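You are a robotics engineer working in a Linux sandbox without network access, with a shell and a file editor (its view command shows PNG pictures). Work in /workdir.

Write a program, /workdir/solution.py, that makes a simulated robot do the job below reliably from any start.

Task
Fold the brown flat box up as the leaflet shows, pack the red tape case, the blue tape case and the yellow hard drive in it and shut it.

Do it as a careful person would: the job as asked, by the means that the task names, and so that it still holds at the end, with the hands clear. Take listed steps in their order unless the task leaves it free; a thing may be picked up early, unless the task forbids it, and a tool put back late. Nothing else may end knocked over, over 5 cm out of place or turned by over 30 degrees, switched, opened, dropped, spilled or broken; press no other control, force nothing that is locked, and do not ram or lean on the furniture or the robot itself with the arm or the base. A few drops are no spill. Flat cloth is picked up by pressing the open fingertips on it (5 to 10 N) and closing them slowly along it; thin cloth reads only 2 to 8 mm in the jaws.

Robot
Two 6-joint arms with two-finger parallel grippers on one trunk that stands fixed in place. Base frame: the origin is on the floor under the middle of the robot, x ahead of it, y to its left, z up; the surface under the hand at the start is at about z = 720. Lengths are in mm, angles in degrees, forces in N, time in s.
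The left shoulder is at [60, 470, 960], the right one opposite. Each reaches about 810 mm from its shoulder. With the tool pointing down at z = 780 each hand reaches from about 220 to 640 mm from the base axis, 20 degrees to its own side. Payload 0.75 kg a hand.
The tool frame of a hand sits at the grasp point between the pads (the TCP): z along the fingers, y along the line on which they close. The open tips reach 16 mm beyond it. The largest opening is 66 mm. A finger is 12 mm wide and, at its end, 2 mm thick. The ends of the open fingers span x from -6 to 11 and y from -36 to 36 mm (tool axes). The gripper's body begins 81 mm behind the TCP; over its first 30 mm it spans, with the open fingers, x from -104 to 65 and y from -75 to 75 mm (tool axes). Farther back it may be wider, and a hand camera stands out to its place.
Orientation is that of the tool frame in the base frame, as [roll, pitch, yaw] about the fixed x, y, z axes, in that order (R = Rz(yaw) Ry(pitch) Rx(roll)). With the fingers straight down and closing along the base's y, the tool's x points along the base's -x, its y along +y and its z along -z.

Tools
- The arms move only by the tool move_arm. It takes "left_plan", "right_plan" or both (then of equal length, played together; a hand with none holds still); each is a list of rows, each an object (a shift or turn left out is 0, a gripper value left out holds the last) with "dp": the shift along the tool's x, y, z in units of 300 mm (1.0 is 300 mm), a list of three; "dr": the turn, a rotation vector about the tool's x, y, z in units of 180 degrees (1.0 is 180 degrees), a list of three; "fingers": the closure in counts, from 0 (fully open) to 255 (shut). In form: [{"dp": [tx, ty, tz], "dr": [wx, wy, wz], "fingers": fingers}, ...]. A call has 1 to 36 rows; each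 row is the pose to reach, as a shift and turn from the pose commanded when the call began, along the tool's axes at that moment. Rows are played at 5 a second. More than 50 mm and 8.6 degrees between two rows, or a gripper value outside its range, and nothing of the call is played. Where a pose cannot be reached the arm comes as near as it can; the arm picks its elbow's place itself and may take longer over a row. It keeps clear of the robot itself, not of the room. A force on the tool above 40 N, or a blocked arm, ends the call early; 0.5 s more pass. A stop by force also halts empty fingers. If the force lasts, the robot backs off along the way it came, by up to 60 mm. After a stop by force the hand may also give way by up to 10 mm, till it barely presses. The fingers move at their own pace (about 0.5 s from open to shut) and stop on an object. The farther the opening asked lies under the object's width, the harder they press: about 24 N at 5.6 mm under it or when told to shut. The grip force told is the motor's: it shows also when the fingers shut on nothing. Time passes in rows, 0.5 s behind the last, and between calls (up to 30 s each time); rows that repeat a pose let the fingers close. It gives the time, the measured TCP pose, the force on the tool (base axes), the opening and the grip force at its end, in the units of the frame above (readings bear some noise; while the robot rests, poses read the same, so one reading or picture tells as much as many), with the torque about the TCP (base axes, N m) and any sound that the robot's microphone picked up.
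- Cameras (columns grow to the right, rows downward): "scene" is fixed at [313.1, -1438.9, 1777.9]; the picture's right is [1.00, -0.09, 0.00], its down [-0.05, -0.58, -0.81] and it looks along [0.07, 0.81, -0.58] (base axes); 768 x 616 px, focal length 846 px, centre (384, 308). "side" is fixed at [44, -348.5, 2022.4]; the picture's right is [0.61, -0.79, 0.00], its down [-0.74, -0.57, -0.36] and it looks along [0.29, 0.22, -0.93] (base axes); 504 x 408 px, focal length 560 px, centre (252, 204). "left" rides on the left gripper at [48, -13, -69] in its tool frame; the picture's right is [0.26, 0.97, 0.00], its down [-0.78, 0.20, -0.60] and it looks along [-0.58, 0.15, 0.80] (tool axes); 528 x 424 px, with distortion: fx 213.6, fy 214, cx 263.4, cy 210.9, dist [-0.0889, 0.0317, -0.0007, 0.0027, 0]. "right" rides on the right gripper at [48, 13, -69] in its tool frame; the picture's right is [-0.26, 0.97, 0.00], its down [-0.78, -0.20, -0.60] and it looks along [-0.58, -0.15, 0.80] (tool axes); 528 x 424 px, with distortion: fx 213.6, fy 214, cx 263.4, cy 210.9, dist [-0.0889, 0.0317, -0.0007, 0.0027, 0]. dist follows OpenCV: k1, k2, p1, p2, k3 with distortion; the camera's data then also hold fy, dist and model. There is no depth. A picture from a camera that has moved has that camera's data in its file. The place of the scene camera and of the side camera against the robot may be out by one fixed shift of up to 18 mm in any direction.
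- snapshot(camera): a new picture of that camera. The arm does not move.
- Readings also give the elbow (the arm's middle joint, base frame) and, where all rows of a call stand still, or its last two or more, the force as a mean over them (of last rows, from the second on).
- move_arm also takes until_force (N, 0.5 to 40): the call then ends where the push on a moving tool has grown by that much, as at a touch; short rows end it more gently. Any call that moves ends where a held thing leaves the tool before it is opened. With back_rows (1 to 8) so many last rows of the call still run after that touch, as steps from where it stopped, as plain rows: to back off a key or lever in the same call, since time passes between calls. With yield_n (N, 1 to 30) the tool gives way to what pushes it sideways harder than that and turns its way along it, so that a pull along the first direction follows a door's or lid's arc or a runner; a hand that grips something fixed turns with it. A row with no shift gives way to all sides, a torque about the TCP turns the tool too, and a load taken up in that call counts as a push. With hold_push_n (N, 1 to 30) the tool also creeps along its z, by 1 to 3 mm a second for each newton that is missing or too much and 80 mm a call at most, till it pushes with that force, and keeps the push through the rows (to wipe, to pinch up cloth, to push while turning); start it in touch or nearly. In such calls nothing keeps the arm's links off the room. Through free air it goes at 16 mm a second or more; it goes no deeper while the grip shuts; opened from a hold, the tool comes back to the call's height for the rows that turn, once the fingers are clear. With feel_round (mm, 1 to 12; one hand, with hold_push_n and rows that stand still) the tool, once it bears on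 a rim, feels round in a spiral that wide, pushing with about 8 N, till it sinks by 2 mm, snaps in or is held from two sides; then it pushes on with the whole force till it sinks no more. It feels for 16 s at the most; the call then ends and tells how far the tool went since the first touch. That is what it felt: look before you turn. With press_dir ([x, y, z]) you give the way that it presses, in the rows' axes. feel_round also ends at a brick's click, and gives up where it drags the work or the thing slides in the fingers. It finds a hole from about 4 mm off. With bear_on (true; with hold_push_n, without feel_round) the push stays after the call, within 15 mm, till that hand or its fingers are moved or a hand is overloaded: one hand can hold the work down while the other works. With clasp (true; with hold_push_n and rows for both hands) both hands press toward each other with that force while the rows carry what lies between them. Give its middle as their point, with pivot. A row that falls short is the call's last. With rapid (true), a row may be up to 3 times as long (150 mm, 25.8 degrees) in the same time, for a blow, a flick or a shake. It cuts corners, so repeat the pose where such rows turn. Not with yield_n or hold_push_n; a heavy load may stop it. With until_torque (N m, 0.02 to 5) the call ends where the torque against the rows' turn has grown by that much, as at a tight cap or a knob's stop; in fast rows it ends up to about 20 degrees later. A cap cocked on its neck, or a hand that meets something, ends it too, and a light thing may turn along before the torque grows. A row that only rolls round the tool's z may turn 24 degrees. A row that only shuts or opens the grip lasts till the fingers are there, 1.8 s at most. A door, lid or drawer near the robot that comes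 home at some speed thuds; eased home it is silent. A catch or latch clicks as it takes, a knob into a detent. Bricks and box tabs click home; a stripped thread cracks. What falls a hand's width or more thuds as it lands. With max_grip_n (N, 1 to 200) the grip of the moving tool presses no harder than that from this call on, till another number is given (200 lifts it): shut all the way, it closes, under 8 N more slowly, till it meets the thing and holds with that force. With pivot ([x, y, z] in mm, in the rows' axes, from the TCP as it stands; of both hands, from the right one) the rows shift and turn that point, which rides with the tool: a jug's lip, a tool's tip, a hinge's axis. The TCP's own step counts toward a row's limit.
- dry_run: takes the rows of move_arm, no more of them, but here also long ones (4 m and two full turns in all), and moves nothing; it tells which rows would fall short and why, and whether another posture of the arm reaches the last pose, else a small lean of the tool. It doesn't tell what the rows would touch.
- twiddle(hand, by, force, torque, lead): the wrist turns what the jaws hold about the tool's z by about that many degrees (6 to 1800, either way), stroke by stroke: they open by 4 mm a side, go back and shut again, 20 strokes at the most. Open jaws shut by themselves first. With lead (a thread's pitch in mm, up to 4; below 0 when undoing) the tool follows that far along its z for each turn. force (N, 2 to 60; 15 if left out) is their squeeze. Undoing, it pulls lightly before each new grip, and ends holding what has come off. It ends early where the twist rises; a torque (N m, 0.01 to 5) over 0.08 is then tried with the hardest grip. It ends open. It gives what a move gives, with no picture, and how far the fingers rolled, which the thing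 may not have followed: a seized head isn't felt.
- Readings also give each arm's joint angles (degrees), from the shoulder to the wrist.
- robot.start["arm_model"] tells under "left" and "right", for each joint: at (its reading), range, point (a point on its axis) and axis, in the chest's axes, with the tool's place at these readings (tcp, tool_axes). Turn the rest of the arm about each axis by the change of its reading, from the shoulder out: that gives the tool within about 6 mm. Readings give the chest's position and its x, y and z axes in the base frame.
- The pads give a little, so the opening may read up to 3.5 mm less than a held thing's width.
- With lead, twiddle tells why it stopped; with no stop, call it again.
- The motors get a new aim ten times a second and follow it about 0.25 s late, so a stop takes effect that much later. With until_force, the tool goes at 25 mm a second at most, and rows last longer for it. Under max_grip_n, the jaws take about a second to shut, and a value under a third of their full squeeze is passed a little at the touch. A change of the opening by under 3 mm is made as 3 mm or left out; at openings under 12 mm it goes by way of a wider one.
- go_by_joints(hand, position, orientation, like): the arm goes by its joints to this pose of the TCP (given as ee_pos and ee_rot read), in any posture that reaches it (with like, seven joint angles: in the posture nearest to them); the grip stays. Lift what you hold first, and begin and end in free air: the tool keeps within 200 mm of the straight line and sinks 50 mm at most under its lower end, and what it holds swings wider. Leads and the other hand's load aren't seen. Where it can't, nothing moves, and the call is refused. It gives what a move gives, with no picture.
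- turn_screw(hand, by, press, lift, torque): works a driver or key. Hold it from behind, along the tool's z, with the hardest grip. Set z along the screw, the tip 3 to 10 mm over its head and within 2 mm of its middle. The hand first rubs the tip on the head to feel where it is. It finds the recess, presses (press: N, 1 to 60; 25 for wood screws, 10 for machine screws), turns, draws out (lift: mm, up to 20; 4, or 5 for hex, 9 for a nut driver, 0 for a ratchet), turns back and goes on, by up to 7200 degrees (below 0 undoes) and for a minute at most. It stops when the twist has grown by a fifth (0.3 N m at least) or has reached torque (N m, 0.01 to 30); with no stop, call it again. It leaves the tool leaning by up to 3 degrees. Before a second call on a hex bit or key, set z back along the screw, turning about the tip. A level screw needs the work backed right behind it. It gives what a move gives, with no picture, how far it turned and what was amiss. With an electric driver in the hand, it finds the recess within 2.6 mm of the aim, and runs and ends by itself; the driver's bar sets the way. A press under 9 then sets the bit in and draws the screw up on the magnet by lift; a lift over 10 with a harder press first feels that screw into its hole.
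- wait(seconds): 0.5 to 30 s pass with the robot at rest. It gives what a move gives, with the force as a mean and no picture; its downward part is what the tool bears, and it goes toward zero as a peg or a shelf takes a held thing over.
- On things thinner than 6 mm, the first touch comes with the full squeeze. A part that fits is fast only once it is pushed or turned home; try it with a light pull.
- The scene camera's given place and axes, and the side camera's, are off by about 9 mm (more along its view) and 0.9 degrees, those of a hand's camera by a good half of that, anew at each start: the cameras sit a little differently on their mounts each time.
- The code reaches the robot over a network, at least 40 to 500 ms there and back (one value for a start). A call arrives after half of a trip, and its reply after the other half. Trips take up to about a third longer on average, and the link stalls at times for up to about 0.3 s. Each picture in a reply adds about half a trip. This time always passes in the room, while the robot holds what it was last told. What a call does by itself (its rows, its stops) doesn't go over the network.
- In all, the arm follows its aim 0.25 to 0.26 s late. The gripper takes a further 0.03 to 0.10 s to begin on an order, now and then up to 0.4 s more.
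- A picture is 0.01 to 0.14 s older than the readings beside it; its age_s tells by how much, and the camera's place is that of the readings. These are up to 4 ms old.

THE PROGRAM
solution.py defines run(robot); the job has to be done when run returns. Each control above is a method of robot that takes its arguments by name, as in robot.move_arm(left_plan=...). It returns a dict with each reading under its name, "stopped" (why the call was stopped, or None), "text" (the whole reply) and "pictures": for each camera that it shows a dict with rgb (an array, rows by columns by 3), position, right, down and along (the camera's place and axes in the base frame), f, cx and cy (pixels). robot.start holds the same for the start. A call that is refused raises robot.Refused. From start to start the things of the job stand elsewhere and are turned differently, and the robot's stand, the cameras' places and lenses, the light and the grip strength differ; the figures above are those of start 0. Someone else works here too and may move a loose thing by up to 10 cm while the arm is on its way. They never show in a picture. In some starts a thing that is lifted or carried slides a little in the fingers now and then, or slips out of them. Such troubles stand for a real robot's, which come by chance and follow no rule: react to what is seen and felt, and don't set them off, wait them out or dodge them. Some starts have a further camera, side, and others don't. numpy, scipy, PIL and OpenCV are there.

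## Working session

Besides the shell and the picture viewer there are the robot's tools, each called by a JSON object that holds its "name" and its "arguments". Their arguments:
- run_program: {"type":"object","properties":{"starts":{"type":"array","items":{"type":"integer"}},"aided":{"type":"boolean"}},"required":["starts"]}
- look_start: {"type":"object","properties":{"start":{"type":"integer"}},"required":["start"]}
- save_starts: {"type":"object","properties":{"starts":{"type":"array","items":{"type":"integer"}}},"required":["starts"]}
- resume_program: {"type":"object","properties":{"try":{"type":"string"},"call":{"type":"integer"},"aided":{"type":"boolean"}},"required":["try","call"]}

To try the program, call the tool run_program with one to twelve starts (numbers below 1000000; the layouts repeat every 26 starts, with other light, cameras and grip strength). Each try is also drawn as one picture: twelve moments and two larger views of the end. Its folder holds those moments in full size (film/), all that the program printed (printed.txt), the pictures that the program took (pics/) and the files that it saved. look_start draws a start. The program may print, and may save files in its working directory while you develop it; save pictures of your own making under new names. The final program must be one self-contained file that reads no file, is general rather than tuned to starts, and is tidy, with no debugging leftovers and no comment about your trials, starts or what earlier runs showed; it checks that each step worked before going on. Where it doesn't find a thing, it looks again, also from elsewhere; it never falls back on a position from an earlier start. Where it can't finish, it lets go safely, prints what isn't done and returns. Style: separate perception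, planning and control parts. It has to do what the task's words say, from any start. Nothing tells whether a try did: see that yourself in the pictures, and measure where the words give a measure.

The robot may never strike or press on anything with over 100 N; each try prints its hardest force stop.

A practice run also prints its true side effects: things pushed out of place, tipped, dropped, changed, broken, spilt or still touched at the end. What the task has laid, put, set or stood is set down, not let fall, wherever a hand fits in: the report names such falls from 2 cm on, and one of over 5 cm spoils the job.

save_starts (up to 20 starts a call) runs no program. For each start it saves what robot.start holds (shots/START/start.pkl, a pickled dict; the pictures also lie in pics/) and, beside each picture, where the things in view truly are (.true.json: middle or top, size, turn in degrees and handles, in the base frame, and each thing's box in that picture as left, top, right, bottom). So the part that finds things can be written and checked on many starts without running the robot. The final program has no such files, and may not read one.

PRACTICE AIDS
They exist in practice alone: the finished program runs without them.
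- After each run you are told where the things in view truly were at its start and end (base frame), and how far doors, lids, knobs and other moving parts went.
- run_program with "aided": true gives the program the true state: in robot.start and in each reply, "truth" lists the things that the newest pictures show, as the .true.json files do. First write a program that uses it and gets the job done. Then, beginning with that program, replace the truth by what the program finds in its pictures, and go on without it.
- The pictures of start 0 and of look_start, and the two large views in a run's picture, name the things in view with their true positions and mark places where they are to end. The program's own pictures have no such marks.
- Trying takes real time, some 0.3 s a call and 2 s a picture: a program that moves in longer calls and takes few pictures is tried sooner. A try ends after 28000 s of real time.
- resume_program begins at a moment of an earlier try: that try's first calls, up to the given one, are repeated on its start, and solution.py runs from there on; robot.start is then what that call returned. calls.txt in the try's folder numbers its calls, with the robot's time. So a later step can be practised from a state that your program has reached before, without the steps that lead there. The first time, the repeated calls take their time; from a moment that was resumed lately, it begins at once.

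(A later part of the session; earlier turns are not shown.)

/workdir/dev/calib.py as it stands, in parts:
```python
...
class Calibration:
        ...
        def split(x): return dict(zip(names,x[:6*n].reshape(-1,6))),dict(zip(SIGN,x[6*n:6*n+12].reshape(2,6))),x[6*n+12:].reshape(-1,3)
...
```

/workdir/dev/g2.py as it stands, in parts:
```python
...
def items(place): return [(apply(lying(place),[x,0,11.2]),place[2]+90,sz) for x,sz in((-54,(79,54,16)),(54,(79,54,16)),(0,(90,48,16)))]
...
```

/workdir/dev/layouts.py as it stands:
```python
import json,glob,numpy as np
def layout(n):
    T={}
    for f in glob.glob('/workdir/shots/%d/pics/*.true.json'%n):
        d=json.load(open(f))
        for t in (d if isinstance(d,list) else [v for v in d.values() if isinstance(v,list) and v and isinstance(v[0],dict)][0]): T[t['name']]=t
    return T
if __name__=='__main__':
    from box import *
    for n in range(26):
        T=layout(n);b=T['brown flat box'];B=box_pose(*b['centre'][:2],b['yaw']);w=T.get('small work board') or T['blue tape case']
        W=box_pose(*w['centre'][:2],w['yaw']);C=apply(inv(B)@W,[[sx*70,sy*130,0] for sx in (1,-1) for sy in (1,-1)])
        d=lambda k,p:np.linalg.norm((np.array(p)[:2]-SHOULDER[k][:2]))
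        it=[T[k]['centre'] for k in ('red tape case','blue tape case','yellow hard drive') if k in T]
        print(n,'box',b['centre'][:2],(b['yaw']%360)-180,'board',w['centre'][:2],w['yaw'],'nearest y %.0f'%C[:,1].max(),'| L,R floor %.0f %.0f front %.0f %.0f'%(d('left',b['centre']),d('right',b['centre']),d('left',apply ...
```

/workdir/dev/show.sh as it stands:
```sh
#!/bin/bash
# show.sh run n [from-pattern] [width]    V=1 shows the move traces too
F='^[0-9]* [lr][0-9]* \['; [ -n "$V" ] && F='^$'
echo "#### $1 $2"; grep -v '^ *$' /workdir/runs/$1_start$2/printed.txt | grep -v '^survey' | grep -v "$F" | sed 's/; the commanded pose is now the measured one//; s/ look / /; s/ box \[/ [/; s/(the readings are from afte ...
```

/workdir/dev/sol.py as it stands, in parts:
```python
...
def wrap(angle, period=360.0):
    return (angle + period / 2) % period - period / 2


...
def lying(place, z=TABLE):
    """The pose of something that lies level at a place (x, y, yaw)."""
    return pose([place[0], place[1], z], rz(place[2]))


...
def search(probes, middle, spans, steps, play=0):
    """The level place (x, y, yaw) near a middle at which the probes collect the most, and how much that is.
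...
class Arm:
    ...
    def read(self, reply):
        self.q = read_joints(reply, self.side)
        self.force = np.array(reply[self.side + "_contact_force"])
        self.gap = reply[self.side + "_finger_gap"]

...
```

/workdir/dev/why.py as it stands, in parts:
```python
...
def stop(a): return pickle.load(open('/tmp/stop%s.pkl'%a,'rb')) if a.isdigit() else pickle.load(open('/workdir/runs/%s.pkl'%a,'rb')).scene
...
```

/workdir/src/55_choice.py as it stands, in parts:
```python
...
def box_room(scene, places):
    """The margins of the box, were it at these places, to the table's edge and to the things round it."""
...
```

```bash
cd /workdir/dev; cat topv.py; cat /tmp/v.py; cat harness.py | head -150
```

```text
"""top view of a scene"""
from why import *
def topview(S,places=(),z=0.6):
    C=S.bystanders['clutter'];px=lambda P:np.stack([(450-P[...,1])*z,(900-P[...,0])*z],-1).astype(np.int32)
    im=np.full((int(800*z),int(1150*z),3),255,'u1');v,u=np.indices(im.shape[:2]);P=np.dstack([900-v/z,450-u/z,np.full(u.shape,722.)])
    im[C.distance(P)==0]=(150,150,255);im[np.abs(P[...,0]-TABLE_EDGE)<1]=0
    for k,b in S.obstacles().items():
        if k!='clutter': cv2.polylines(im,[cv2.convexHull(px(b.corners))],True,(0,120,0))
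    for p,col in [(place_of(S.box),(200,100,0))]+[(p,(255,0,0)) for p in places]:
        for b in replace(S,box=lying(p)).panel_blocks(PANELS): cv2.polylines(im,[cv2.convexHull(px(b.corners))],True,col)
    return im
from topv import *
import topv,re
ims=[]
for n in sys.argv[1:]:
    S=stop(n+'/s0');topv.TABLE_EDGE=S.edge
    P=[tuple(map(float,m)) for m in re.findall(r'B(\d+),(-?\d+),(-?\d+)',open(f'/workdir/runs/{n}/printed.txt').read())]
    P=np.array(P);end=np.array([apply(lying(p),[[80,299,0],[-80,299,0]])[:,1].min() for p in P]);i=end.argmin();print(n,'start',place_of(S.box).round(),'farthest',P[i],end[i].round(),'index',i,'of',len(P))
    ims.append(topview(S,[P[i]],z=0.5)[40:380,:575])
cv2.imwrite('/tmp/top56.png',np.vstack([np.hstack(ims[i:i+2]+[ims[0]*0]*(2-len(ims[i:i+2]))) for i in range(0,len(ims),2)]))
"""dev harness: truth in place of perception, logging, save/load"""
import sys,pickle,traceback,time
import sol
from sol import *
np.set_printoptions(precision=1,suppress=True,linewidth=220)
TRUE_NAMES={'front wall':'front','wall top':'top','inner wall':'inner','back wall':'back','lid flap':'tuck','right lid wing':'right wing','left lid wing':'left wing',
 'sideR':'right side','sideL':'left side','fearR':'right front ear','fearL':'left front ear','bearR':'right back ear','bearL':'left back ear','wingR':'right wing','wingL':'left wing'}
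def short(n): return ''.join(w[0] for w in n.split()) if ' ' in n else n[:2]
def things(truth):
    return {TRUE_NAMES.get(n,n):t for t in truth or [] for n in [t['name'].replace('brown flat box ','').replace('brown flat ','')]}
def hinge_mid(n):
    p=PANELS[n];ax=np.abs(p.axis);on=p.outline[np.abs((p.outline-p.hinge)@ax[::-1])<1]@ax
    return np.r_[np.array(p.hinge)*ax[::-1]+ax*(on.max()+on.min())/2,1.5]
class DevRig(Rig):
    calls=0;verbose=True;t=0;bias=None;other=False
    def __init__(s,robot):
        super().__init__(robot);s.known={};s.now={};s.shots=[];s.take(robot.start)
    def take(s,r):
        s.now=things(r.get('truth'));s.known.update(s.now)
    def call(s,name,**kw):
        s.calls+=1;r=super().call(name,**kw);s.last=r;s.take(r);s.t=r.get('t',getattr(s,'t',0))
        for l in r['text'].split('\n'):
            if l and not l.startswith(('t:','left_','right_','chest','left joints','right joints','taken','stops so far')): print('TEXT',s.calls,l[:200])
        for side in SIDES:
          if side+'_plan' in kw and s.verbose and name=='move_arm' and apply(s.arms[side].pose,TIP)[2]<TABLE+s.verbose: s.report(side,len(kw[side+'_plan']))
        return r
    chunk=0
    def play(s,rows,**o):
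        if not s.chunk or all(apply(r.command,TIP)[2]>TABLE+s.verbose+30 for r in rows[-1].values()): return super().play(rows,**o)
        for i in range(0,len(rows),s.chunk): super().play(rows[i:i+s.chunk],**o)
    def log(s,side,r,tag=''):
        a=s.arms[side];c=joints_for(side,a.command,a.q);T=tool_pose(side,a.q)
        Jr=np.array([rotvec(tool_pose(side,a.q+d)[:3,:3]@T[:3,:3].T) for d in np.eye(6)*1e-3]).T*1e3
        tau=jacobian(side,a.q,np.zeros(3)).T@a.force*np.degrees(1e-3)+Jr.T@np.array(r[side+'_torque'])
        s.__dict__.setdefault('data',[]).append(dict(tag=tag,side=side,cmd=c,q=a.q.copy(),tau=tau,F=a.force.copy(),aim=a.aim.copy(),sense=a.sense.copy(),load=a.load.copy(),push=a.push.copy()))
    def true_angles(s): return {n:s.known[n]['now'] for n in CREASES if n in s.known}
    def true_box(s):
        b=s.known['box'];x=np.array([*b['centre'][:2],b['yaw']]);F=panel_poses({**dict.fromkeys(CREASES,0.),**s.true_angles()})
        ns=[n for n in CREASES if 'pivot' in s.now.get(n,{}) and 'wing' not in n and 'ear' not in n]
        if len(ns)>2 and 'box' in s.now:
            P=np.array([apply(F[n],hinge_mid(n)) for n in ns]+[[0,0,1.5]]);Q=np.array([s.now[n]['pivot'] for n in ns]+[b['centre']])
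            x=least_squares(lambda x:(apply(lying(x),P)-Q)[:,:2].ravel(),x).x
        return lying(x)
    def state(s):
        b=s.known.get('box',{});a=s.true_angles();last=getattr(s,'shown',{});ch={n:v for n,v in a.items() if abs(v-last.get(n,0))>=2.5};s.shown={**last,**ch}
        p=place_of(s.true_box()).round().astype(int);moved=np.abs(wrap(p-getattr(s,'shown_at',p+9))).max()>=2;s.shown_at=p if moved else s.shown_at
        return '%s%s%s'%('B%d,%d,%d '%tuple(p) if moved else '','tilt%s '%b['tilt'] if b.get('tilt') else '',' '.join('%s=%.0f'%(short(n),v) for n,v in ch.items()))
    def report(s,side,n):
        if 'box' not in s.known: return
        a=s.arms[side];B=s.true_box();f=lambda v:'[%s]'%' '.join('%d'%round(x) for x in v);o=s.arms[OTHER[side]]
        if s.bias is not None: B=lying(place_of(B)+s.bias)
        tips=apply(inv(B)@a.pose,TIP+np.outer([-1,1],[0,a.gap/2,0]));tips=tips[np.argsort(tips[:,1])]
        print('%d %s%d %s F%s g%.0f/%.0f%s %s'%(s.calls,side[0],n,f(tips[0])+f(tips[1]) if a.gap>2 else f(tips[0]),f(a.force@B[:3,:3]),a.gap,s.last[side+'_grasp_force'],
              ' o%sF%s'%(f(apply(inv(B)@o.pose,TIP)),f(o.force@B[:3,:3])) if s.other and apply(o.pose,TIP)[2]<TABLE+50 else '',s.state()))
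class TruthEyes(Eyes):
    """real survey; afterwards the truth drives and the pictures are recorded"""
    recording=None;live=False
    def shot(s,name,picture=None):
        shot=super().shot(name,picture)
        if s.recording is not None: s.recording.append(shot)
        return shot
    def views_of(s,point):
        s.recording=[];v=super().views_of(point);s.last,s.recording=s.recording,None;return v
    def note(s,kind,arg):
        rig=s.rig;items={n:lying([*t['centre'][:2],t['yaw']],t['foot_top_z'][0]) for n,t in rig.known.items() if n in ITEM_SIZES}
        shots=[x._replace(picture={**x.picture,'rgb':cv2.imencode('.png',x.picture['rgb'])[1]}) for x in s.last]
        rig.shots.append(dict(call=rig.calls,kind=kind,arg=arg,shots=shots,scene=copy.deepcopy(replace(s.scene,bystanders={})),box=rig.true_box(),angles=rig.true_angles(),items=items,now=list(rig.now),hold=None))
        s.scene.box=rig.true_box();s.scene.angles.update(rig.true_angles());s.scene.items.update(items)
        S=s.scene;S.packed[:]=[n for n,T in S.items.items() if (np.abs((inv(S.box)@T)[:2,3])<[100,75]).all()]
        return True
    def check_box(s,views): return s.note('check',None)
    def study_box(s,views,touched,wide=False):
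        s.note('study',touched);print(s.rig.calls,'t%.0f'%s.rig.t,'look',*map(short,touched),s.rig.state());return True
    def place_item(s,name,views):
        if not s.live: return super().place_item(name,views)
        s.note('item',name);S=s.scene;T=inv(S.box)@S.items[name];print(s.rig.calls,'item',name[:3],np.r_[T[:3,3],wrap(place_of(T)[2],180)].round());return True
class Watched(TruthEyes):
    """real perception drives; the truth, if there is any, is printed beside it"""
    bias=None
    def note(s,kind,arg,ok,before):
        rig=s.rig;S=s.scene;shots=[x._replace(picture={**x.picture,'rgb':cv2.imencode('.png',x.picture['rgb'])[1]}) for x in s.last];true='box' in rig.known
        items={n:lying([*t['centre'][:2],t['yaw']],t['foot_top_z'][0]) for n,t in rig.known.items() if n in ITEM_SIZES}
        rig.shots.append(dict(call=rig.calls,kind=kind,arg=arg,shots=shots,scene=before,after=s.copy(),ok=ok,box=rig.true_box() if true else S.box,angles=rig.true_angles() if true else dict(S.angles),items=items,now=list(rig.now),hold=None))
        if not true: return '',{}
        e=wrap(place_of(S.box)-place_of(rig.true_box()));s.bias=rig.bias=e if s.bias is None else s.bias
        return ('' if (np.abs(e-s.bias)<[2.5,2.5,1]).all() else 'ERR%s'%(e-s.bias).round()),rig.true_angles()
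    def copy(s): return copy.deepcopy(replace(s.scene,bystanders={}))
    def check_box(s,views):
        b=s.copy();ok=Eyes.check_box(s,views);e,_=s.note('check',None,ok,b);d=apart(b.box,s.scene.box)
        if e or not ok or d[0]>6: print(s.rig.calls,'check',ok,e,'moved %.0f'%d[0])
        return ok
    def study_box(s,views,touched,wide=False):
        b=s.copy();ok=Eyes.study_box(s,views,touched,wide);e,T=s.note('study',touched,ok,b);S=s.scene;d=apart(b.box,S.box);true=Scene(angles={**S.angles,**T})
        f=lambda n:'%s%s=%.0f'%('*'*(n in touched),short(n),S.bend(n))+('(%.0f)'%true.bend(n) if abs(true.bend(n)-S.bend(n))>4 else '')
        print(s.rig.calls,'t%.0f'%s.rig.t,*[f(n) for n in CREASES if n!='inner' and (n in touched or abs(true.bend(n)-S.bend(n))>12 or abs(b.bend(n)-S.bend(n))>8)],e,'' if ok else 'LOST' if s.box_lost else 'DOUBT','box %s'%place_of(S.box).round() if d[0]>8 or d[1]>3 else '');return ok
    def place_item(s,name,views):
        if not s.live: return Eyes.place_item(s,name,views)
        b=s.copy();ok=Eyes.place_item(s,name,views);s.note('item',name,ok,b);S=s.scene;g=lambda B,T:np.r_[(inv(B)@T)[:3,3],wrap(place_of(inv(B)@T)[2],180)].round()
        if name not in S.items: print(s.rig.calls,'item',name[:3],'not seen');return ok
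        t=s.rig.shots[-1];a=g(S.box,S.items[name]);e=wrap(a-g(t['box'],t['items'][name]),180) if name in t['items'] else a*0
        print(s.rig.calls,'item',name[:3],a.astype(int),'' if ok else 'NOT SEEN','ERR%s'%e if np.abs(e).max()>3 else '');return ok
def setup(robot,eyes=Watched):
    rig=DevRig(robot);rig.verbose=0;scene=Scene();return Hands(rig,eyes(rig,scene,robot.start),scene)
def survey_report(hands):
    S,E,rig=hands.scene,hands.eyes,hands.rig;c=E.calibration
    print('survey',[sum(n==k for n,*_ in c.sightings) for k in c.mounts],'greys',{k[:2]:(np.median(v,0)*100).round() for k,v in E.greys.items() if v},'offsets',c.offset('left'),c.offset('right'))
    b=S.bystanders.get('board');w=rig.known.get('small work board');print('edge',S.edge,'board',b and (b.half[:2]*2).round(),b and w and (b.pose[:2,3]-w['centre'][:2]).round(),end=' ')
    if 'box' in rig.known: print('box err',wrap(place_of(S.box)-place_of(rig.true_box())),'items',*[np.r_[T[:3,3]+[0,0,8]-rig.known[n]['centre'],wrap(place_of(T)[2]-rig.known[n]['yaw'],180)] for n,T in S.items.items() if n in rig.known])
def chain_of(hands,first=0,last=9):
    for i,(what,step) in list(enumerate(job(hands).items()))[first:last]:
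        t=time.process_time()
        try: step()
        except (Stuck,Mishap) as e:
            print('STOPPED in',what,':',e);save(hands,'stop');hands.retire();return
        except Exception: save(hands,'stop');raise
        if i==0: survey_report(hands);hands.eyes.live=True
        print('== done',what,'cpu %.0f'%(time.process_time()-t),end=' ');save(hands,'s%d'%i)
    if last==9: hands.retire();print('FINISHED',hands.rig.state() if 'box' in hands.rig.known else '')
def save(hands,name):
    rig=hands.rig;r,shots=rig.robot,rig.shots;rig.robot=None;rig.shots=[];pickle.dump(hands,open(name+'.pkl','wb'));rig.robot=r
    hands.eyes.survey=[]
    if shots: pickle.dump(shots,open(name+'_shots.pkl','wb'))
    print('saved',name,'at call',rig.calls,'t',rig.t)
def load(robot,path):
    hands=pickle.load(open('/workdir/runs/'+path+'.pkl','rb'));hands.rig.robot=robot;hands.eyes.live=True;hands.eyes.survey=[];hands.eyes.last_angles=dict(hands.scene.angles);return hands
def guard(main):
    def run(robot):
        try: main(robot)
        except Exception: traceback.print_exc(file=sys.stdout)
        print(' '*3000)
    return run
def revive(robot,run,state='s0',worked=(),fast=()):
    """resume at any call of an aided run: calibration from its pickle, scene from the truth"""
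    hands=load(robot,run+'/'+state);rig,S=hands.rig,hands.scene;rig.calls=0;rig.take(robot.start);hands.hold=None;rig.heard=''
    r=robot.move_arm(**{s+'_plan':[{'dp':[0,0,-d/300]} for d in (10,25,45)] for s in SIDES if apply(read_pose(robot.start,s),TIP)[2]<TABLE+60} or {'left_plan':[{}]})
    for s,a in rig.arms.items(): a.read(r);a.give_up();a.wanted_gap=a.gap
    rig.resume([])
    for n in hands.eyes.fixed: rig.picture(n)
    S.box=lying(place_of(rig.true_box())+(hands.eyes.bias if hands.eyes.bias is not None else 0));S.angles.update(rig.true_angles());hands.eyes.last_angles=dict(S.angles)
    S.worked|={n for n in CREASES if abs(S.angles[n])>3};S.fast|=set(fast);rig.bias=hands.eyes.bias;print('revived',rig.state());return hands
```

```bash
cd /workdir; cat src/42_shapes.py
```

```text
# ======================================================================================================
# Perception: how the box and the other things look
# ======================================================================================================

NAMES = list(PANELS)
CHART_CORNER = np.array([-160, -190])


def _chart():
    """For each square millimetre of the flat blank, the index of its panel, or -1."""
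    cells = grid(range(320), range(510), [0])[:, :2] + CHART_CORNER + 0.5
    return np.max([np.where(inside(PANELS[name].outline, cells), index, -1) for index, name in enumerate(NAMES)], 0).reshape(320, 510)


CHART = _chart()


def panel_at(points):
    cells = np.clip(points[..., :2] - CHART_CORNER, 0, np.array(CHART.shape) - 1).astype(int)
    return CHART[cells[..., 0], cells[..., 1]]


def along_outline(outline, pitch):
    """Points along a polygon, and its direction there."""
    legs = [(a, b, int(np.linalg.norm(b - a) / pitch)) for a, b in zip(outline, np.roll(outline, -1, 0))]
    return np.array([[a + (b - a) * (i + 0.5) / n, unit(b - a)] for a, b, n in legs for i in range(n)]).transpose(1, 0, 2)


def _panel_rims():
    """Points round every panel: its index, the place, the direction, and the panel whose crease it lies on or 0."""
    rims = []
    for index, name in enumerate(NAMES):
        for point, way in zip(*along_outline(PANELS[name].outline, 6)):
            other = panel_at(point + 1.3 * way[::-1] * [1, -1])
            crease = other if PANELS[NAMES[other]].parent == name else index * (PANELS[name].parent == NAMES[other])
            rims.append((index, [*point, 0], [*way, 0], crease * (other >= 0)))
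    return [np.array(column) for column in zip(*rims)]


RIM_PANEL, RIM_POINTS, RIM_WAYS, RIM_CREASE = _panel_rims()
RIM_OUT = np.cross(RIM_WAYS, UP)
FACE_POINTS = np.array([point for point in grid(np.arange(-137, 138, 9.8), np.arange(-161, 295, 9.8), [CARD / 2])
                        if len(set(panel_at(point + grid((-2.5, 2.5), (-2.5, 2.5), [0])))) == 1 and panel_at(point) >= 0])
FACE_PANEL = panel_at(FACE_POINTS)


def on_panels(poses, panels, points):
    return np.einsum("nij,nj->ni", poses[panels, :3, :3], points) + poses[panels, :3, 3]


def behind_card(poses, eye, points, farthest=0.999):
    """For each point, whether the line of sight to it passes through a panel."""
    eyes = np.einsum("pji,pj->pi", poses[:, :3, :3], eye - poses[:, :3, 3])[:, None]
    rays = (points - eye) @ poses[:, :3, :3]
    share = (CARD / 2 - eyes[..., 2]) / np.where(rays[..., 2] == 0, 1e-9, rays[..., 2])
    return ((panel_at(eyes + share[..., None] * rays) == np.arange(len(poses))[:, None]) & (share > 0) & (share < farthest)).any(0)


class BoxShape:
    """The box in pictures. Its numbers are its place and the angles of its creases."""

    def __init__(self, trusted=NAMES):
        hinged = np.array([PANELS[name].parent in ("", *trusted) for name in NAMES])
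        self.trusted = np.isin(RIM_PANEL, [NAMES.index(name) for name in trusted]) & hinged[RIM_CREASE]

    @staticmethod
    def numbers(scene):
        return np.array([*place_of(scene.box), *(scene.angles[name] for name in CREASES)])

    @staticmethod
    def poses(x):
        return lying(x[:3]) @ np.array(list(panel_poses(dict(zip(CREASES, x[3:]))).values()))

    def edges(self, poses, view):
        """The edges of the faces that are turned to the camera. A crease shows as an edge once it is bent."""
        eye, parents = view.camera[:3, 3], [NAMES.index(PANELS[name].parent or name) for name in NAMES]
        bends = np.degrees(np.arccos(np.clip((poses[:, :3, 2] * poses[parents, :3, 2]).sum(1), -1, 1)))[RIM_CREASE]
        upper = (((eye - poses[:, :3, 3]) * poses[:, :3, 2]).sum(1) > CARD / 2)[RIM_PANEL, None]
        near = RIM_POINTS + UP * CARD * upper - RIM_OUT * np.minimum(bends, 90)[:, None] / 60 * np.where(upper, 1, -0.5)
        beyond = near - UP * CARD * np.where(upper, 1, -1) * (RIM_CREASE == 0)[:, None]
        chosen = np.flatnonzero(self.trusted & ((RIM_CREASE == 0) | (bends > np.where(upper[:, 0], 55, 25))))
        points = on_panels(poses, RIM_PANEL[chosen], (near - RIM_OUT)[chosen])
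        shown = view.sample(view.plain, view.project(points)) > 0.9
        chosen = chosen[shown][~behind_card(poses, eye, points[shown])]
        return Edges(RIM_PANEL[chosen], np.stack([near, near + RIM_WAYS * np.where(upper, 3, -3), beyond], 1)[chosen])

    @staticmethod
    def strength(view, pixels, normals, rims, offsets):
        """The rim of corrugated card is dark: the light falls at its inner side, and may rise again at its outer one."""
        fall, inner = view.slopes(view.light, pixels, normals, offsets)
        drop, outer = view.slopes(view.light, pixels + rims[:, None] * normals, normals, offsets)
        return (np.maximum(fall, 0) + np.maximum(-drop, 0)) / ((inner + outer).mean(1, keepdims=True) / 2 + 35) / 0.135

    def agreement(self, x, views):
        """How strongly the views speak for the trusted panels being as x has them."""
        poses, total = self.poses(x), 0.0
        chosen = np.isin(FACE_PANEL, RIM_PANEL[self.trusted])
        faces, fronts = on_panels(poses, FACE_PANEL[chosen], FACE_POINTS[chosen]), poses[FACE_PANEL[chosen], :3, 2]
        for view in views:
            edges = self.edges(poses, view)
            pixels, normals, lengths, rims = edges.drawn(view, poses)
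            strength = self.strength(view, pixels, normals, rims, np.arange(-1, 1.1, 0.5) if view.name in SIDES else np.arange(-0.5, 0.6, 0.5))
            _, cell, sharing = np.unique((pixels // 3) @ [1, 4096], return_inverse=True, return_counts=True)
            cut = (edges.places[:, 0] != edges.places[:, 2]).any(1)
            total += (ramp(strength.max(1), 0.2, 1) - np.where(cut, 0.4, 0.25)) @ (np.minimum(lengths / 2, 1) / sharing[cell])
            sights, pixels = view.camera[:3, 3] - faces, view.project(faces)
            facing = (sights * fronts).sum(1) / np.linalg.norm(sights, axis=1)
            bright = (np.sign(facing) * fronts[:, 2] > 0.6) & ~behind_card(poses, view.camera[:3, 3], faces)
            total -= 0.8 * np.where(bright, view.sample(view.dull, pixels), view.sample(view.bare, pixels)) @ np.abs(facing)
        return total

    def probes(self, x, views, margin):
        """Points on the card have to look like card, and those beside its outline must not."""
        poses, home, probes = self.poses(x), inv(lying(x[:3])), []
        rim = np.flatnonzero(self.trusted)[::3]
        inner, outer = (on_panels(poses, RIM_PANEL[rim], (RIM_POINTS + UP * CARD / 2 + RIM_OUT * out)[rim]) for out in (-margin, margin))
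        for view in views:
            within, beside = (behind_card(poses, view.camera[:3, 3], points, np.inf) for points in (inner, outer))
            probes += [Probe(view, apply(home, inner[within & ~beside]), view.card * view.plain - view.bare),
                       Probe(view, apply(home, inner[within & beside][::3]), -2 * view.bare),
                       Probe(view, apply(home, outer[~beside]), -view.card * view.plain)]
        return probes


BODY = ["floor", "left side", "right side", "back"]     # these panels stay as they are when a flap springs back


def find_box(shape, views, x, spans):
    """The numbers of the box after a search for its place, within some spans of where x has it, and their score."""
    place, _ = search(shape.probes(x, views, 9), x[:3], spans, (9, 9, 4))
    x = np.concatenate([place, x[3:]])
    place, total = search(shape.probes(x, views, 3.5), place, (9, 9, 5), (3, 3, 1.25))
    return np.concatenate([place, x[3:]]), total


def seen_by(views, found):
    """The views with their cameras where a fit has put them."""
    views = [copy.copy(view) for view in views]
    for view, camera in zip(views, found.cameras):
        view.camera = camera
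    return views


def locate_box(views, x, trusted):
    """The fit of the trusted panels to the views, near where x has the box or else farther off. None if there is none."""
    shape, spread = BoxShape(trusted), np.array([20, 20, 5] + [2] * len(CREASES))
    for spans in (None, (27, 27, 8), (135, 135, 40)):
        start = find_box(shape, views, x, spans)[0] if spans else x
        found = fit(shape, views, start, spread, (8, 4, 2))
        if found.found > max(40, 0.44 * found.sought) and (spans or np.abs(found.x - x)[:3].max() < 4):
            return found
    return None


SCAN_STEPS = {"back": 1.4, "lid": 1.6, "front": 2.5}    # long panels need finer steps than 4 degrees


def scan_crease(views, x, name, span, doubt):
    """The angle of a crease at which the views agree best with the box, and its lead over any other peak.

    It lies within a span of the angle in x, and leaving that by more than the doubt has a cost.
    """
    shape, index, step = BoxShape(CREASES), 3 + CREASES.index(name), SCAN_STEPS.get(name, 4.0)
    angles = x[index] + np.arange(-(span // step), span // step + 1) * step
    possible = [(-64 if name in EARS else -6) < angle < (112 if name == "inner" else 104) and (name not in FRONT or can_rest({**dict(zip(CREASES, x[3:])), name: angle}))
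                for angle in angles]
    angles = angles[possible | (angles == x[index])]
    scores = np.array([shape.agreement(np.where(np.arange(len(x)) == index, angle, x), views) for angle in angles])
    scores = np.convolve(np.pad(scores, 1, "edge"), [0.2, 0.6, 0.2], "valid") - np.log1p(((angles - x[index]) / doubt) ** 2)
    best = scores.argmax()
    return angles[best], scores[best] - scores[np.abs(angles - angles[best]) > 18].max(initial=-99)


def read_creases(views, guesses, touched, loose):
    """The numbers that suit the views best, from some guesses, and the least lead among the touched creases."""
    moved, readings = [name for name in carried_by(*touched) if name in touched or name in EARS], []
    for x in np.array(guesses):
        leads = {}
        for name in moved * min(len(moved), 2):
            x[3 + CREASES.index(name)], leads[name] = scan_crease(views, x, name, 180 if name in touched and name not in leads else 34, 25 if name in touched else 8)
        readings.append((BoxShape(CREASES).agreement(x, views) - 2 * len(readings), min(map(leads.get, touched), default=99), x))
    _, lead, x = max(readings, key=lambda reading: reading[0])
    for name in CREASES:
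        if name in loose and name not in moved:
            x[3 + CREASES.index(name)], _ = scan_crease(views, x, name, (12 if name in SCAN_STEPS else 24) if touched else 180, 2)
    return x, lead


def plate_probes(view, outline, lay, margin, face, beside):
    """Probes for a flat face: points within its outline and points beside it, laid in place by a pose."""
    points, ways = (np.pad(part, ((0, 0), (0, 1))) for part in along_outline(outline, outline.max() / 5))
    out = np.cross(ways, UP) * margin
    return [Probe(view, apply(lay, np.vstack([points - out, points[::2] * 0.5])), face * view.known),
            Probe(view, apply(lay, points + out), beside * view.known)]


def rectangle(length, width):
    return np.array([[1, -1], [1, 1], [-1, 1], [-1, -1]]) * [length / 2, width / 2]


class ItemShape:
    """An item in pictures. Its numbers are its place, the height of its underside, and two tilts."""

    def __init__(self, name, panels):
        self.colour, self.size, self.panels = name.split()[0], np.array(ITEM_SIZES[name]), panels
        self.top = grid(np.linspace(-0.45, 0.45, 9), np.linspace(-0.45, 0.45, 7), [1]) * self.size
        self.looks = {}

    @staticmethod
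    def poses(x):
        return (lying(x[:3], x[3]) @ pose(R=ry(x[4]) @ rx(x[5])))[None]

    def look(self, view):
        """Two maps of the item's top, which is not as dark as its sides: its colour with all that this encloses, and
        that together with any white, which may be its label."""
        if (key := id(view.tint)) not in self.looks:
            colour, light = view.colours[self.colour], view.channels[2 * (self.colour == "blue")]
            bright = ramp(light / (np.percentile(light[colour > 0.8], 60) if (colour > 0.8).sum() > 30 else 100), 0.3, 0.9)
            outlines = cv2.findContours((colour > 0.5).astype("u1"), cv2.RETR_EXTERNAL, cv2.CHAIN_APPROX_SIMPLE)[0]
            enclosed = cv2.erode(cv2.drawContours(np.zeros_like(colour), outlines, -1, 1, cv2.FILLED), np.ones((3, 3)))
            holes = enclosed * cv2.dilate(enclosed * (colour < 0.5), np.ones((5, 5)))
            whole = cv2.morphologyEx(np.minimum(colour + view.white, 1), cv2.MORPH_CLOSE, np.ones((5, 5)))
            self.looks[key] = [np.maximum(part * bright, holes) for part in (colour, whole)]
        return self.looks[key]

    def edges(self, poses, view):
        points, ways = (np.pad(part, ((0, 0), (0, 1))) for part in along_outline(rectangle(*self.size[:2]), 4))
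        points = points + UP * self.size[2]
        there = apply(poses[0], points)
        chosen = (view.sample(view.known, view.project(there)) > 0.9) & ~behind_card(self.panels, view.camera[:3, 3], there)
        return Edges(np.zeros(chosen.sum(), int), np.stack([points, points + 3 * ways, points], 1)[chosen])

    def strength(self, view, pixels, normals, rims, offsets):
        coloured, whole = (view.slopes(part, pixels, normals, offsets)[0] for part in self.look(view))
        return np.maximum(0.7 * coloured, whole) / 0.45

    def probes(self, views, margin):
        probes = []
        for view in views:
            colour, (coloured, whole) = view.colours[self.colour], self.look(view)
            face = np.max([colour, coloured, 0.3 * view.white], 0) - 0.6 * view.lit * (1 - whole)
            probes += plate_probes(view, rectangle(*self.size[:2]), pose(UP * 22), margin, face, -colour)
        return probes

    def find(self, views, guesses, middle, spans):
        """The best fit from some guessed places and from a search round a middle."""
        def best_from(places):
            spread = np.array([10, 10, 8, 8, 3, 3])
            fits = [fit(self, views, np.array([*place, TABLE + 7, 0, 0]), spread, (9, 5, 3, 2)) for place in places]
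            return max(fits, key=lambda found: found.merit)

        rough = [search(self.probes(views, 7), [*middle, yaw], (*spans, 40), (10, 10, 20))[0] for yaw in (0, 90)]
        found = best_from(guesses + [search(self.probes(views, 3), place, (12, 12, 20), (3, 3, 4))[0] for place in rough])
        if found.found < 0.85 * found.sought:
            steps = [(0, 0, 0)] + [(*heading(found.x[2] + turn) * 15, 0) for turn in range(0, 360, 90)]
            found = best_from(found.x[:3] + np.array(steps))
        return found

    def levelled(self, views, found, support):
        """The fit of an item that lies level on a support at this height, unless the views speak against that."""
        spread = np.array([10, 10, 8, 0.3, 0.2, 0.2])
        level = fit(self, views, np.array([*found.x[:3], support, 0, 0]), spread, (9, 5, 3, 2))
        return level if level.merit > found.merit - 0.25 * found.sought else found

    def shown(self, views, found):
        top = apply(self.poses(found.x)[0], self.top)
        colour = max(view.sample(view.colours[self.colour], view.project(top)).mean() for view in views)
        return found.found > max(25, 0.55 * found.sought) and colour > 0.15


LEAFLET = (420.0, 297.0)
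LEAFLET_LAY = pose(R=rx(60)) @ pose([0, LEAFLET[1] / 2, 0])     # it leans back from its lower edge, toward +y


def find_leaflet(make_views, near):
    """The block of the bright leaflet that stands on the table; None if no view shows it."""
    def probes(margin):
        for view in make_views():
            bright = view.light * (1 - 0.5 * view.card) / 255 - 0.3
            yield from plate_probes(view, rectangle(*LEAFLET), LEAFLET_LAY, margin, bright, -np.maximum(bright, 0))

    place, _ = search(probes(25), [near[0] + 150, near[1], -90], (260, 400, 100), (20, 20, 10))
    place, _ = search(probes(10), place, (24, 24, 10), (6, 6, 2))
    place, total = search(probes(4), place, (6, 6, 2), (2, 2, 0.7))
    half = np.array([LEAFLET[0] / 2 + 4, LEAFLET[1] / 2 + 4, 20])
    return Block(lying(place) @ LEAFLET_LAY @ pose([0, 0, 3 - half[2]]), half) if total > 4 else None


def find_edge(views):
    """The x of the table's near edge: the last straight step in colour that the views agree on."""
    xs, ys, steps = np.arange(180.0, 300, 3), np.arange(-540, 260, 8), []
    for view in views:
        pixels = view.project(grid(xs, ys, [TABLE]).reshape(len(xs), len(ys), 3))
        shades = np.log([view.sample(channel, pixels) + 8 for channel in view.channels])
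        shades[:, view.sample(view.known, pixels) < 0.99] = np.nan
        steps.append(np.abs(shades[:, 4:] - shades[:, :-4]).max(0))
    rows = [row[np.isfinite(row)] for row in np.hstack(steps)]
    return max([Scene.edge] + [x - 6 for x, row in zip(xs[2:], rows) if len(row) > 25 and np.median(row) > 0.16])


def find_bystanders(views, scene):
    """Whatever lies on the grey table, as the views show it in the main: the board under the items, and the rest.

    A streak that runs close along the blank is the blank's own edge.
    """
    xs, ys = np.arange(scene.edge + 10, 820, Clutter.PITCH), np.arange(-760, 560, Clutter.PITCH)
    cells, votes, voters = grid(xs, ys, [TABLE + 6]).reshape(len(xs), len(ys), 3), 0.0, 1e-9
    for view in views:
        marked = np.maximum(ramp(np.linalg.norm(view.tint, axis=2), 0.17, 0.27) * view.lit, view.white)
        pixels, local = view.project(cells), apply(inv(view.camera), cells)
        sharpness = np.minimum(view.focal * (view.camera[2, 3] - TABLE) / (local ** 2).sum(2), 0.6)
        weight = view.sample(view.known, pixels) * sharpness ** 2
        votes, voters = votes + weight * cv2.dilate(view.sample(marked, pixels), np.ones((3, 3))), voters + weight
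    taken = cv2.morphologyEx((votes > 0.45 * np.maximum(voters, 0.03)).astype("u1"), cv2.MORPH_CLOSE, np.ones((5, 5)))
    filled, found = np.zeros_like(taken), {}
    for outline in map(cv2.convexHull, cv2.findContours(taken, cv2.RETR_EXTERNAL, cv2.CHAIN_APPROX_SIMPLE)[0]):
        corners = cells[outline[:, 0, 1], outline[:, 0, 0]]
        middle, size, yaw = cv2.minAreaRect(corners[:, :2].astype("f4"))
        reach = np.min([block.distance(corners) for block in scene.panel_blocks(PANELS)], 0).max()
        if 3e4 < np.prod(size) < 5.5e4 and any(inside(corners[:, :2], T[:2, 3]) for T in scene.items.values()):
            found["board"] = Block(lying([*middle, yaw], TABLE + BOARD / 2), np.array([*size, BOARD]) / 2)
        elif cv2.contourArea(outline) > 12 and reach > 22:
            cv2.fillConvexPoly(filled, outline, 1)
    room = cv2.distanceTransform(1 - filled, cv2.DIST_L2, 5) * Clutter.PITCH
    return {**found, "clutter": Clutter(cells[0, 0, :2], room)}
```

```bash
cd /workdir/dev; export OMP_NUM_THREADS=1 OPENBLAS_NUM_THREADS=1; cat why.py | head -20; cat > /tmp/r.py <<'E'
from topv import *
import re
for n in sys.argv[1:]:
    S=stop(n+'/s0');txt=open(f'/workdir/runs/{n}/printed.txt').read()
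    out=[];last=None
    for l in txt.split('\n'):
        m=re.search(r'B(\d+),(-?\d+),(-?\d+)',l)
        if m:
            p=np.array(list(map(float,m.groups())))
            if last is None or np.abs(wrap(p-last)).max()>=4:
                last=p;r=box_room(replace(S,bystanders={'c':S.bystanders['clutter']},items={}),p[None])[0]
                out.append('%s:%d,%d,%d r%.0f'%(l.split()[0],*p,r))
    print(n,' | '.join(out))
E
PYTHONPATH=. python3 /tmp/r.py 074_start61 074_start54 074_start72 073_start64
```

```text
"""why a step finds no plan"""
from pv import *
def parts(ch,S,item=None):
    w=ch.joints;sh=ch.shape;P=np.vstack(sh);rad=LINK_RADIUS*(np.arange(len(P))>=len(sh.fingers)+len(sh.palm));ends=np.minimum(w-JOINT_RANGE[:,0],JOINT_RANGE[:,1]-w).min(0)
    d={'end%d'%ends.argmin():2*(ends.min()-4.5),'elbow':w[:,2].min()-30,'wrist':np.abs(w[:,4]).min()-11,'stand':(STAND.distance(P)-rad).min()-15,'table':4*(sh.palm[:,2].min()-TABLE-3.5)}
    for k,b in S.obstacles().items():
        if k!=item: d[k[:4]]=(b.distance(P)-rad)[len(sh.fingers) if item and k in('clutter','board') else 0:].min()-6
    if ch.plan.avoid: d['panels']=3*(min(b.distance(sh.hand).min() for b in S.panel_blocks(ch.plan.avoid))-6)
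    return '%s c%.1f '%(ch.plan.side[0],ch.plan.cost)+' '.join('%s %.0f'%kv for kv in d.items() if kv[1]<8)
def explain(step,S):
    p=Chooser(step,S).pick(S,-40)
    if not p: return 'none'
    return 'room %.0f work %s | hold %s'%(p.room,parts(p.work,S,step.item),parts(p.hold,S) if p.hold else '')
def survey_places(step,S,turning=True,every=7,top=5):
    W=list(ways_for_box(S,turning));C=Chooser(step,S);out=[];P=np.array([w[-1] for w,c in W]).reshape(-1,3)
    print('reachable',len(W),P.min(0,initial=999).round(),P.max(0,initial=-999).round(),'here',place_of(S.box).round(),explain(step,S))
    for w,c in W[::max(every,len(W)//150)]:
        p=C.pick(replace(S,box=lying(w[-1])),-12)
        if p: out.append((p.room,c,w[-1]))
    print(' feasible',sum(r>0.5 for r,*_ in out),'of',len(W[::max(every,len(W)//150)]))Traceback (most recent call last):
  File "/tmp/r.py", line 1, in <module>
    from topv import *
  File "/workdir/dev/topv.py", line 2, in <module>
    from why import *
  File "/workdir/dev/why.py", line 2, in <module>
    from pv import *
  File "/workdir/dev/pv.py", line 2, in <module>
    from harness import *
  File "/workdir/dev/harness.py", line 3, in <module>
    import sol
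  File "/workdir/dev/sol.py", line 15, in <module>
    import cv2
ModuleNotFoundError: No module named 'cv2'
```

```bash
cd /workdir/dev; export OMP_NUM_THREADS=1 OPENBLAS_NUM_THREADS=1; PYTHONPATH=.:$PYTHONPATH python3 /tmp/r.py 074_start61 074_start54 074_start72 073_start64
```

```text
074_start61 41:410,-17,-171 r35 | 66:423,-18,-173 r34 | 84:395,-100,-168 r0 | 102:391,-103,-168 r0 | 119:379,-111,-175 r0 | 156:363,-115,-174 r0 | 199:369,-111,-166 r0 | 228:383,-127,178 r0 | 324:385,-137,-178 r0 | 369:385,-142,-177 r0 | 438:380,-81,-177 r0 | 480:376,-78,-178 r0 | 513:391,-77,-171 r0 | 545:387,-79,-171 r0 | 562:391,-78,-170 r0 | 600:393,-85,-171 r0 | 645:393,-80,-170 r0 | 719:397,-76,-171 r0
074_start54 41:514,-208,-172 r2 | 84:462,-247,-169 r0 | 119:435,-260,-168 r0 | 172:434,-262,176 r0 | 258:389,-202,168 r55 | 295:384,-199,175 r65 | 395:381,-208,176 r59 | 464:393,-133,144 r29 | 546:395,-137,143 r29 | 569:425,-136,175 r84 | 647:430,-134,176 r82 | 695:401,-90,-169 r75 | 793:338,-59,-162 r37
074_start72 41:404,-31,-179 r25 | 66:400,-32,-178 r25 | 106:418,-36,-179 r20 | 123:405,-58,-177 r0 | 141:400,-61,-177 r0 | 158:386,-60,167 r4 | 176:390,-60,167 r2 | 219:396,-59,166 r2 | 221:391,-58,166 r5 | 236:383,-58,167 r7 | 239:388,-47,167 r9 | 273:388,-31,-178 r25 | 343:400,-37,176 r15 | 346:401,-41,178 r11 | 448:397,-43,176 r8 | 466:395,-47,176 r5 | 484:394,-43,177 r10 | 486:391,-52,175 r0 | 502:386,-52,175 r0 | 503:374,-36,168 r25 | 522:375,-32,168 r25 | 524:372,-40,166 r31 | 526:368,-38,167 r30 | 541:368,-34,167 r32 | 543:365,-40,166 r37 | 560:363,-35,166 r40 | 562:356,-37,165 r48 | 579:350,-38,163 r48 | 611:334,-20,155 r48 | 677:346,-31,162 r48 | 742:374,-29,-168 r32 | 796:360,-30,-167 r33 | 856:358,-34,-167 r31 | 969:360,-30,-168 r34
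073_start64 41:440,-154,176 r45 | 82:435,-153,177 r48 | 84:439,-152,176 r48 | 98:431,-155,169 r38 | 248:426,-156,170 r38 | 249:385,-217,169 r13 | 321:381,-222,169 r10 | 340:379,-227,169 r7 | 399:361,-149,138 r37 | 443:356,-150,138 r32 | 498:421,-152,177 r48 | 570:417,-153,176 r45 | 619:361,-99,-159 r48 | 659:374,-96,-167 r56 | 745:378,-96,-168 r58
```

```bash
cd /workdir/dev; export OMP_NUM_THREADS=1 OPENBLAS_NUM_THREADS=1; cat > /tmp/r2.py <<'E'
from topv import *
S=stop('074_start61/s0');S=replace(S,box=lying([420,-18,-173]))
for x in (420,405,390,375):
    P=np.array([[x,y,-173.] for y in range(-18,-130,-15)])
    print(x,box_room(S,P).round(), {k:box_room(replace(S,bystanders={k:b},items={}),P)[0].round() for k,b in S.bystanders.items()})
E
PYTHONPATH=.:$PYTHONPATH python3 /tmp/r2.py; V=1 ./show.sh 074 61 '^75 ' 170 | head -22; grep -n 'def stop' -A8 pv.py
```

```text
420 [-2. -1.  2.  0.  0.  0. -1. -1.] {'leaflet': np.float64(-2.0), 'board': np.float64(12.0), 'clutter': np.float64(35.0)}
405 [10. 13.  5.  0.  0.  0.  0.  0.] {'leaflet': np.float64(10.0), 'board': np.float64(10.0), 'clutter': np.float64(35.0)}
390 [ 9. 22.  8.  0.  0.  0.  0.  0.] {'leaflet': np.float64(25.0), 'board': np.float64(9.0), 'clutter': np.float64(37.0)}
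375 [12. 25. 10.  0.  0.  0.  0.  0.] {'leaflet': np.float64(40.0), 'board': np.float64(12.0), 'clutter': np.float64(40.0)}
#### 074 61
75 t112 *rs=36   [ 420.  -18. -173.]
81 r4 [59 2 10] F[-1 -1 1] g0/18 
82 r1 [59 -1 9] F[4 5 2] g0/18 
83 r4 [60 -1 3] F[-4 -3 21] g0/18 
84 r8 [61 2 3] F[-6 -5 7] g0/17 B395,-100,-168 
85 r2 [61 2 3] F[-7 -4 8] g0/18 
86 r8 [61 1 59] F[1 1 -3] g0/18 
91 t128   [ 390.  -98. -168.]
96 r4 [145 1 12][79 1 13] F[2 3 1] g66/0 
97 r1 [76 -2 12][142 -2 11] F[1 1 2] g66/0 
98 r1 [145 1 11][79 1 11] F[1 0 -3] g66/0 
99 r1 [77 1 12][143 1 11] F[-1 -1 -2] g66/0 
100 r4 [77 0 4][143 0 3] F[-4 -3 16] g66/1 
101 r16 [95 0 26][76 1 4] F[1 0 20] g29/0 B393,-101,-168 rs=119
102 r10 [83 0 13][76 0 4] F[10 6 28] g12/20 B391,-103,-168 rs=149 rfe=-34 rbe=-34
104 r2 [81 0 11][76 0 4] F[5 2 8] g8/9 rs=159 rfe=-73 rbe=-73
105 r12 [77 1 5][134 1 35] F[-4 -2 8] g65/0 B393,-101,-168 rs=94 rfe=-41 rbe=-41
110 t160 *rs=90(94) rfe=-44 rbe=-44   
116 r4 [113 36 35][87 36 35] F[-1 0 2] g25/0 
117 r2 [112 36 25][87 36 26] F[-1 0 2] g25/0 
118 r3 [102 36 25] F[0 -1 12] g2/23 rs=91
```

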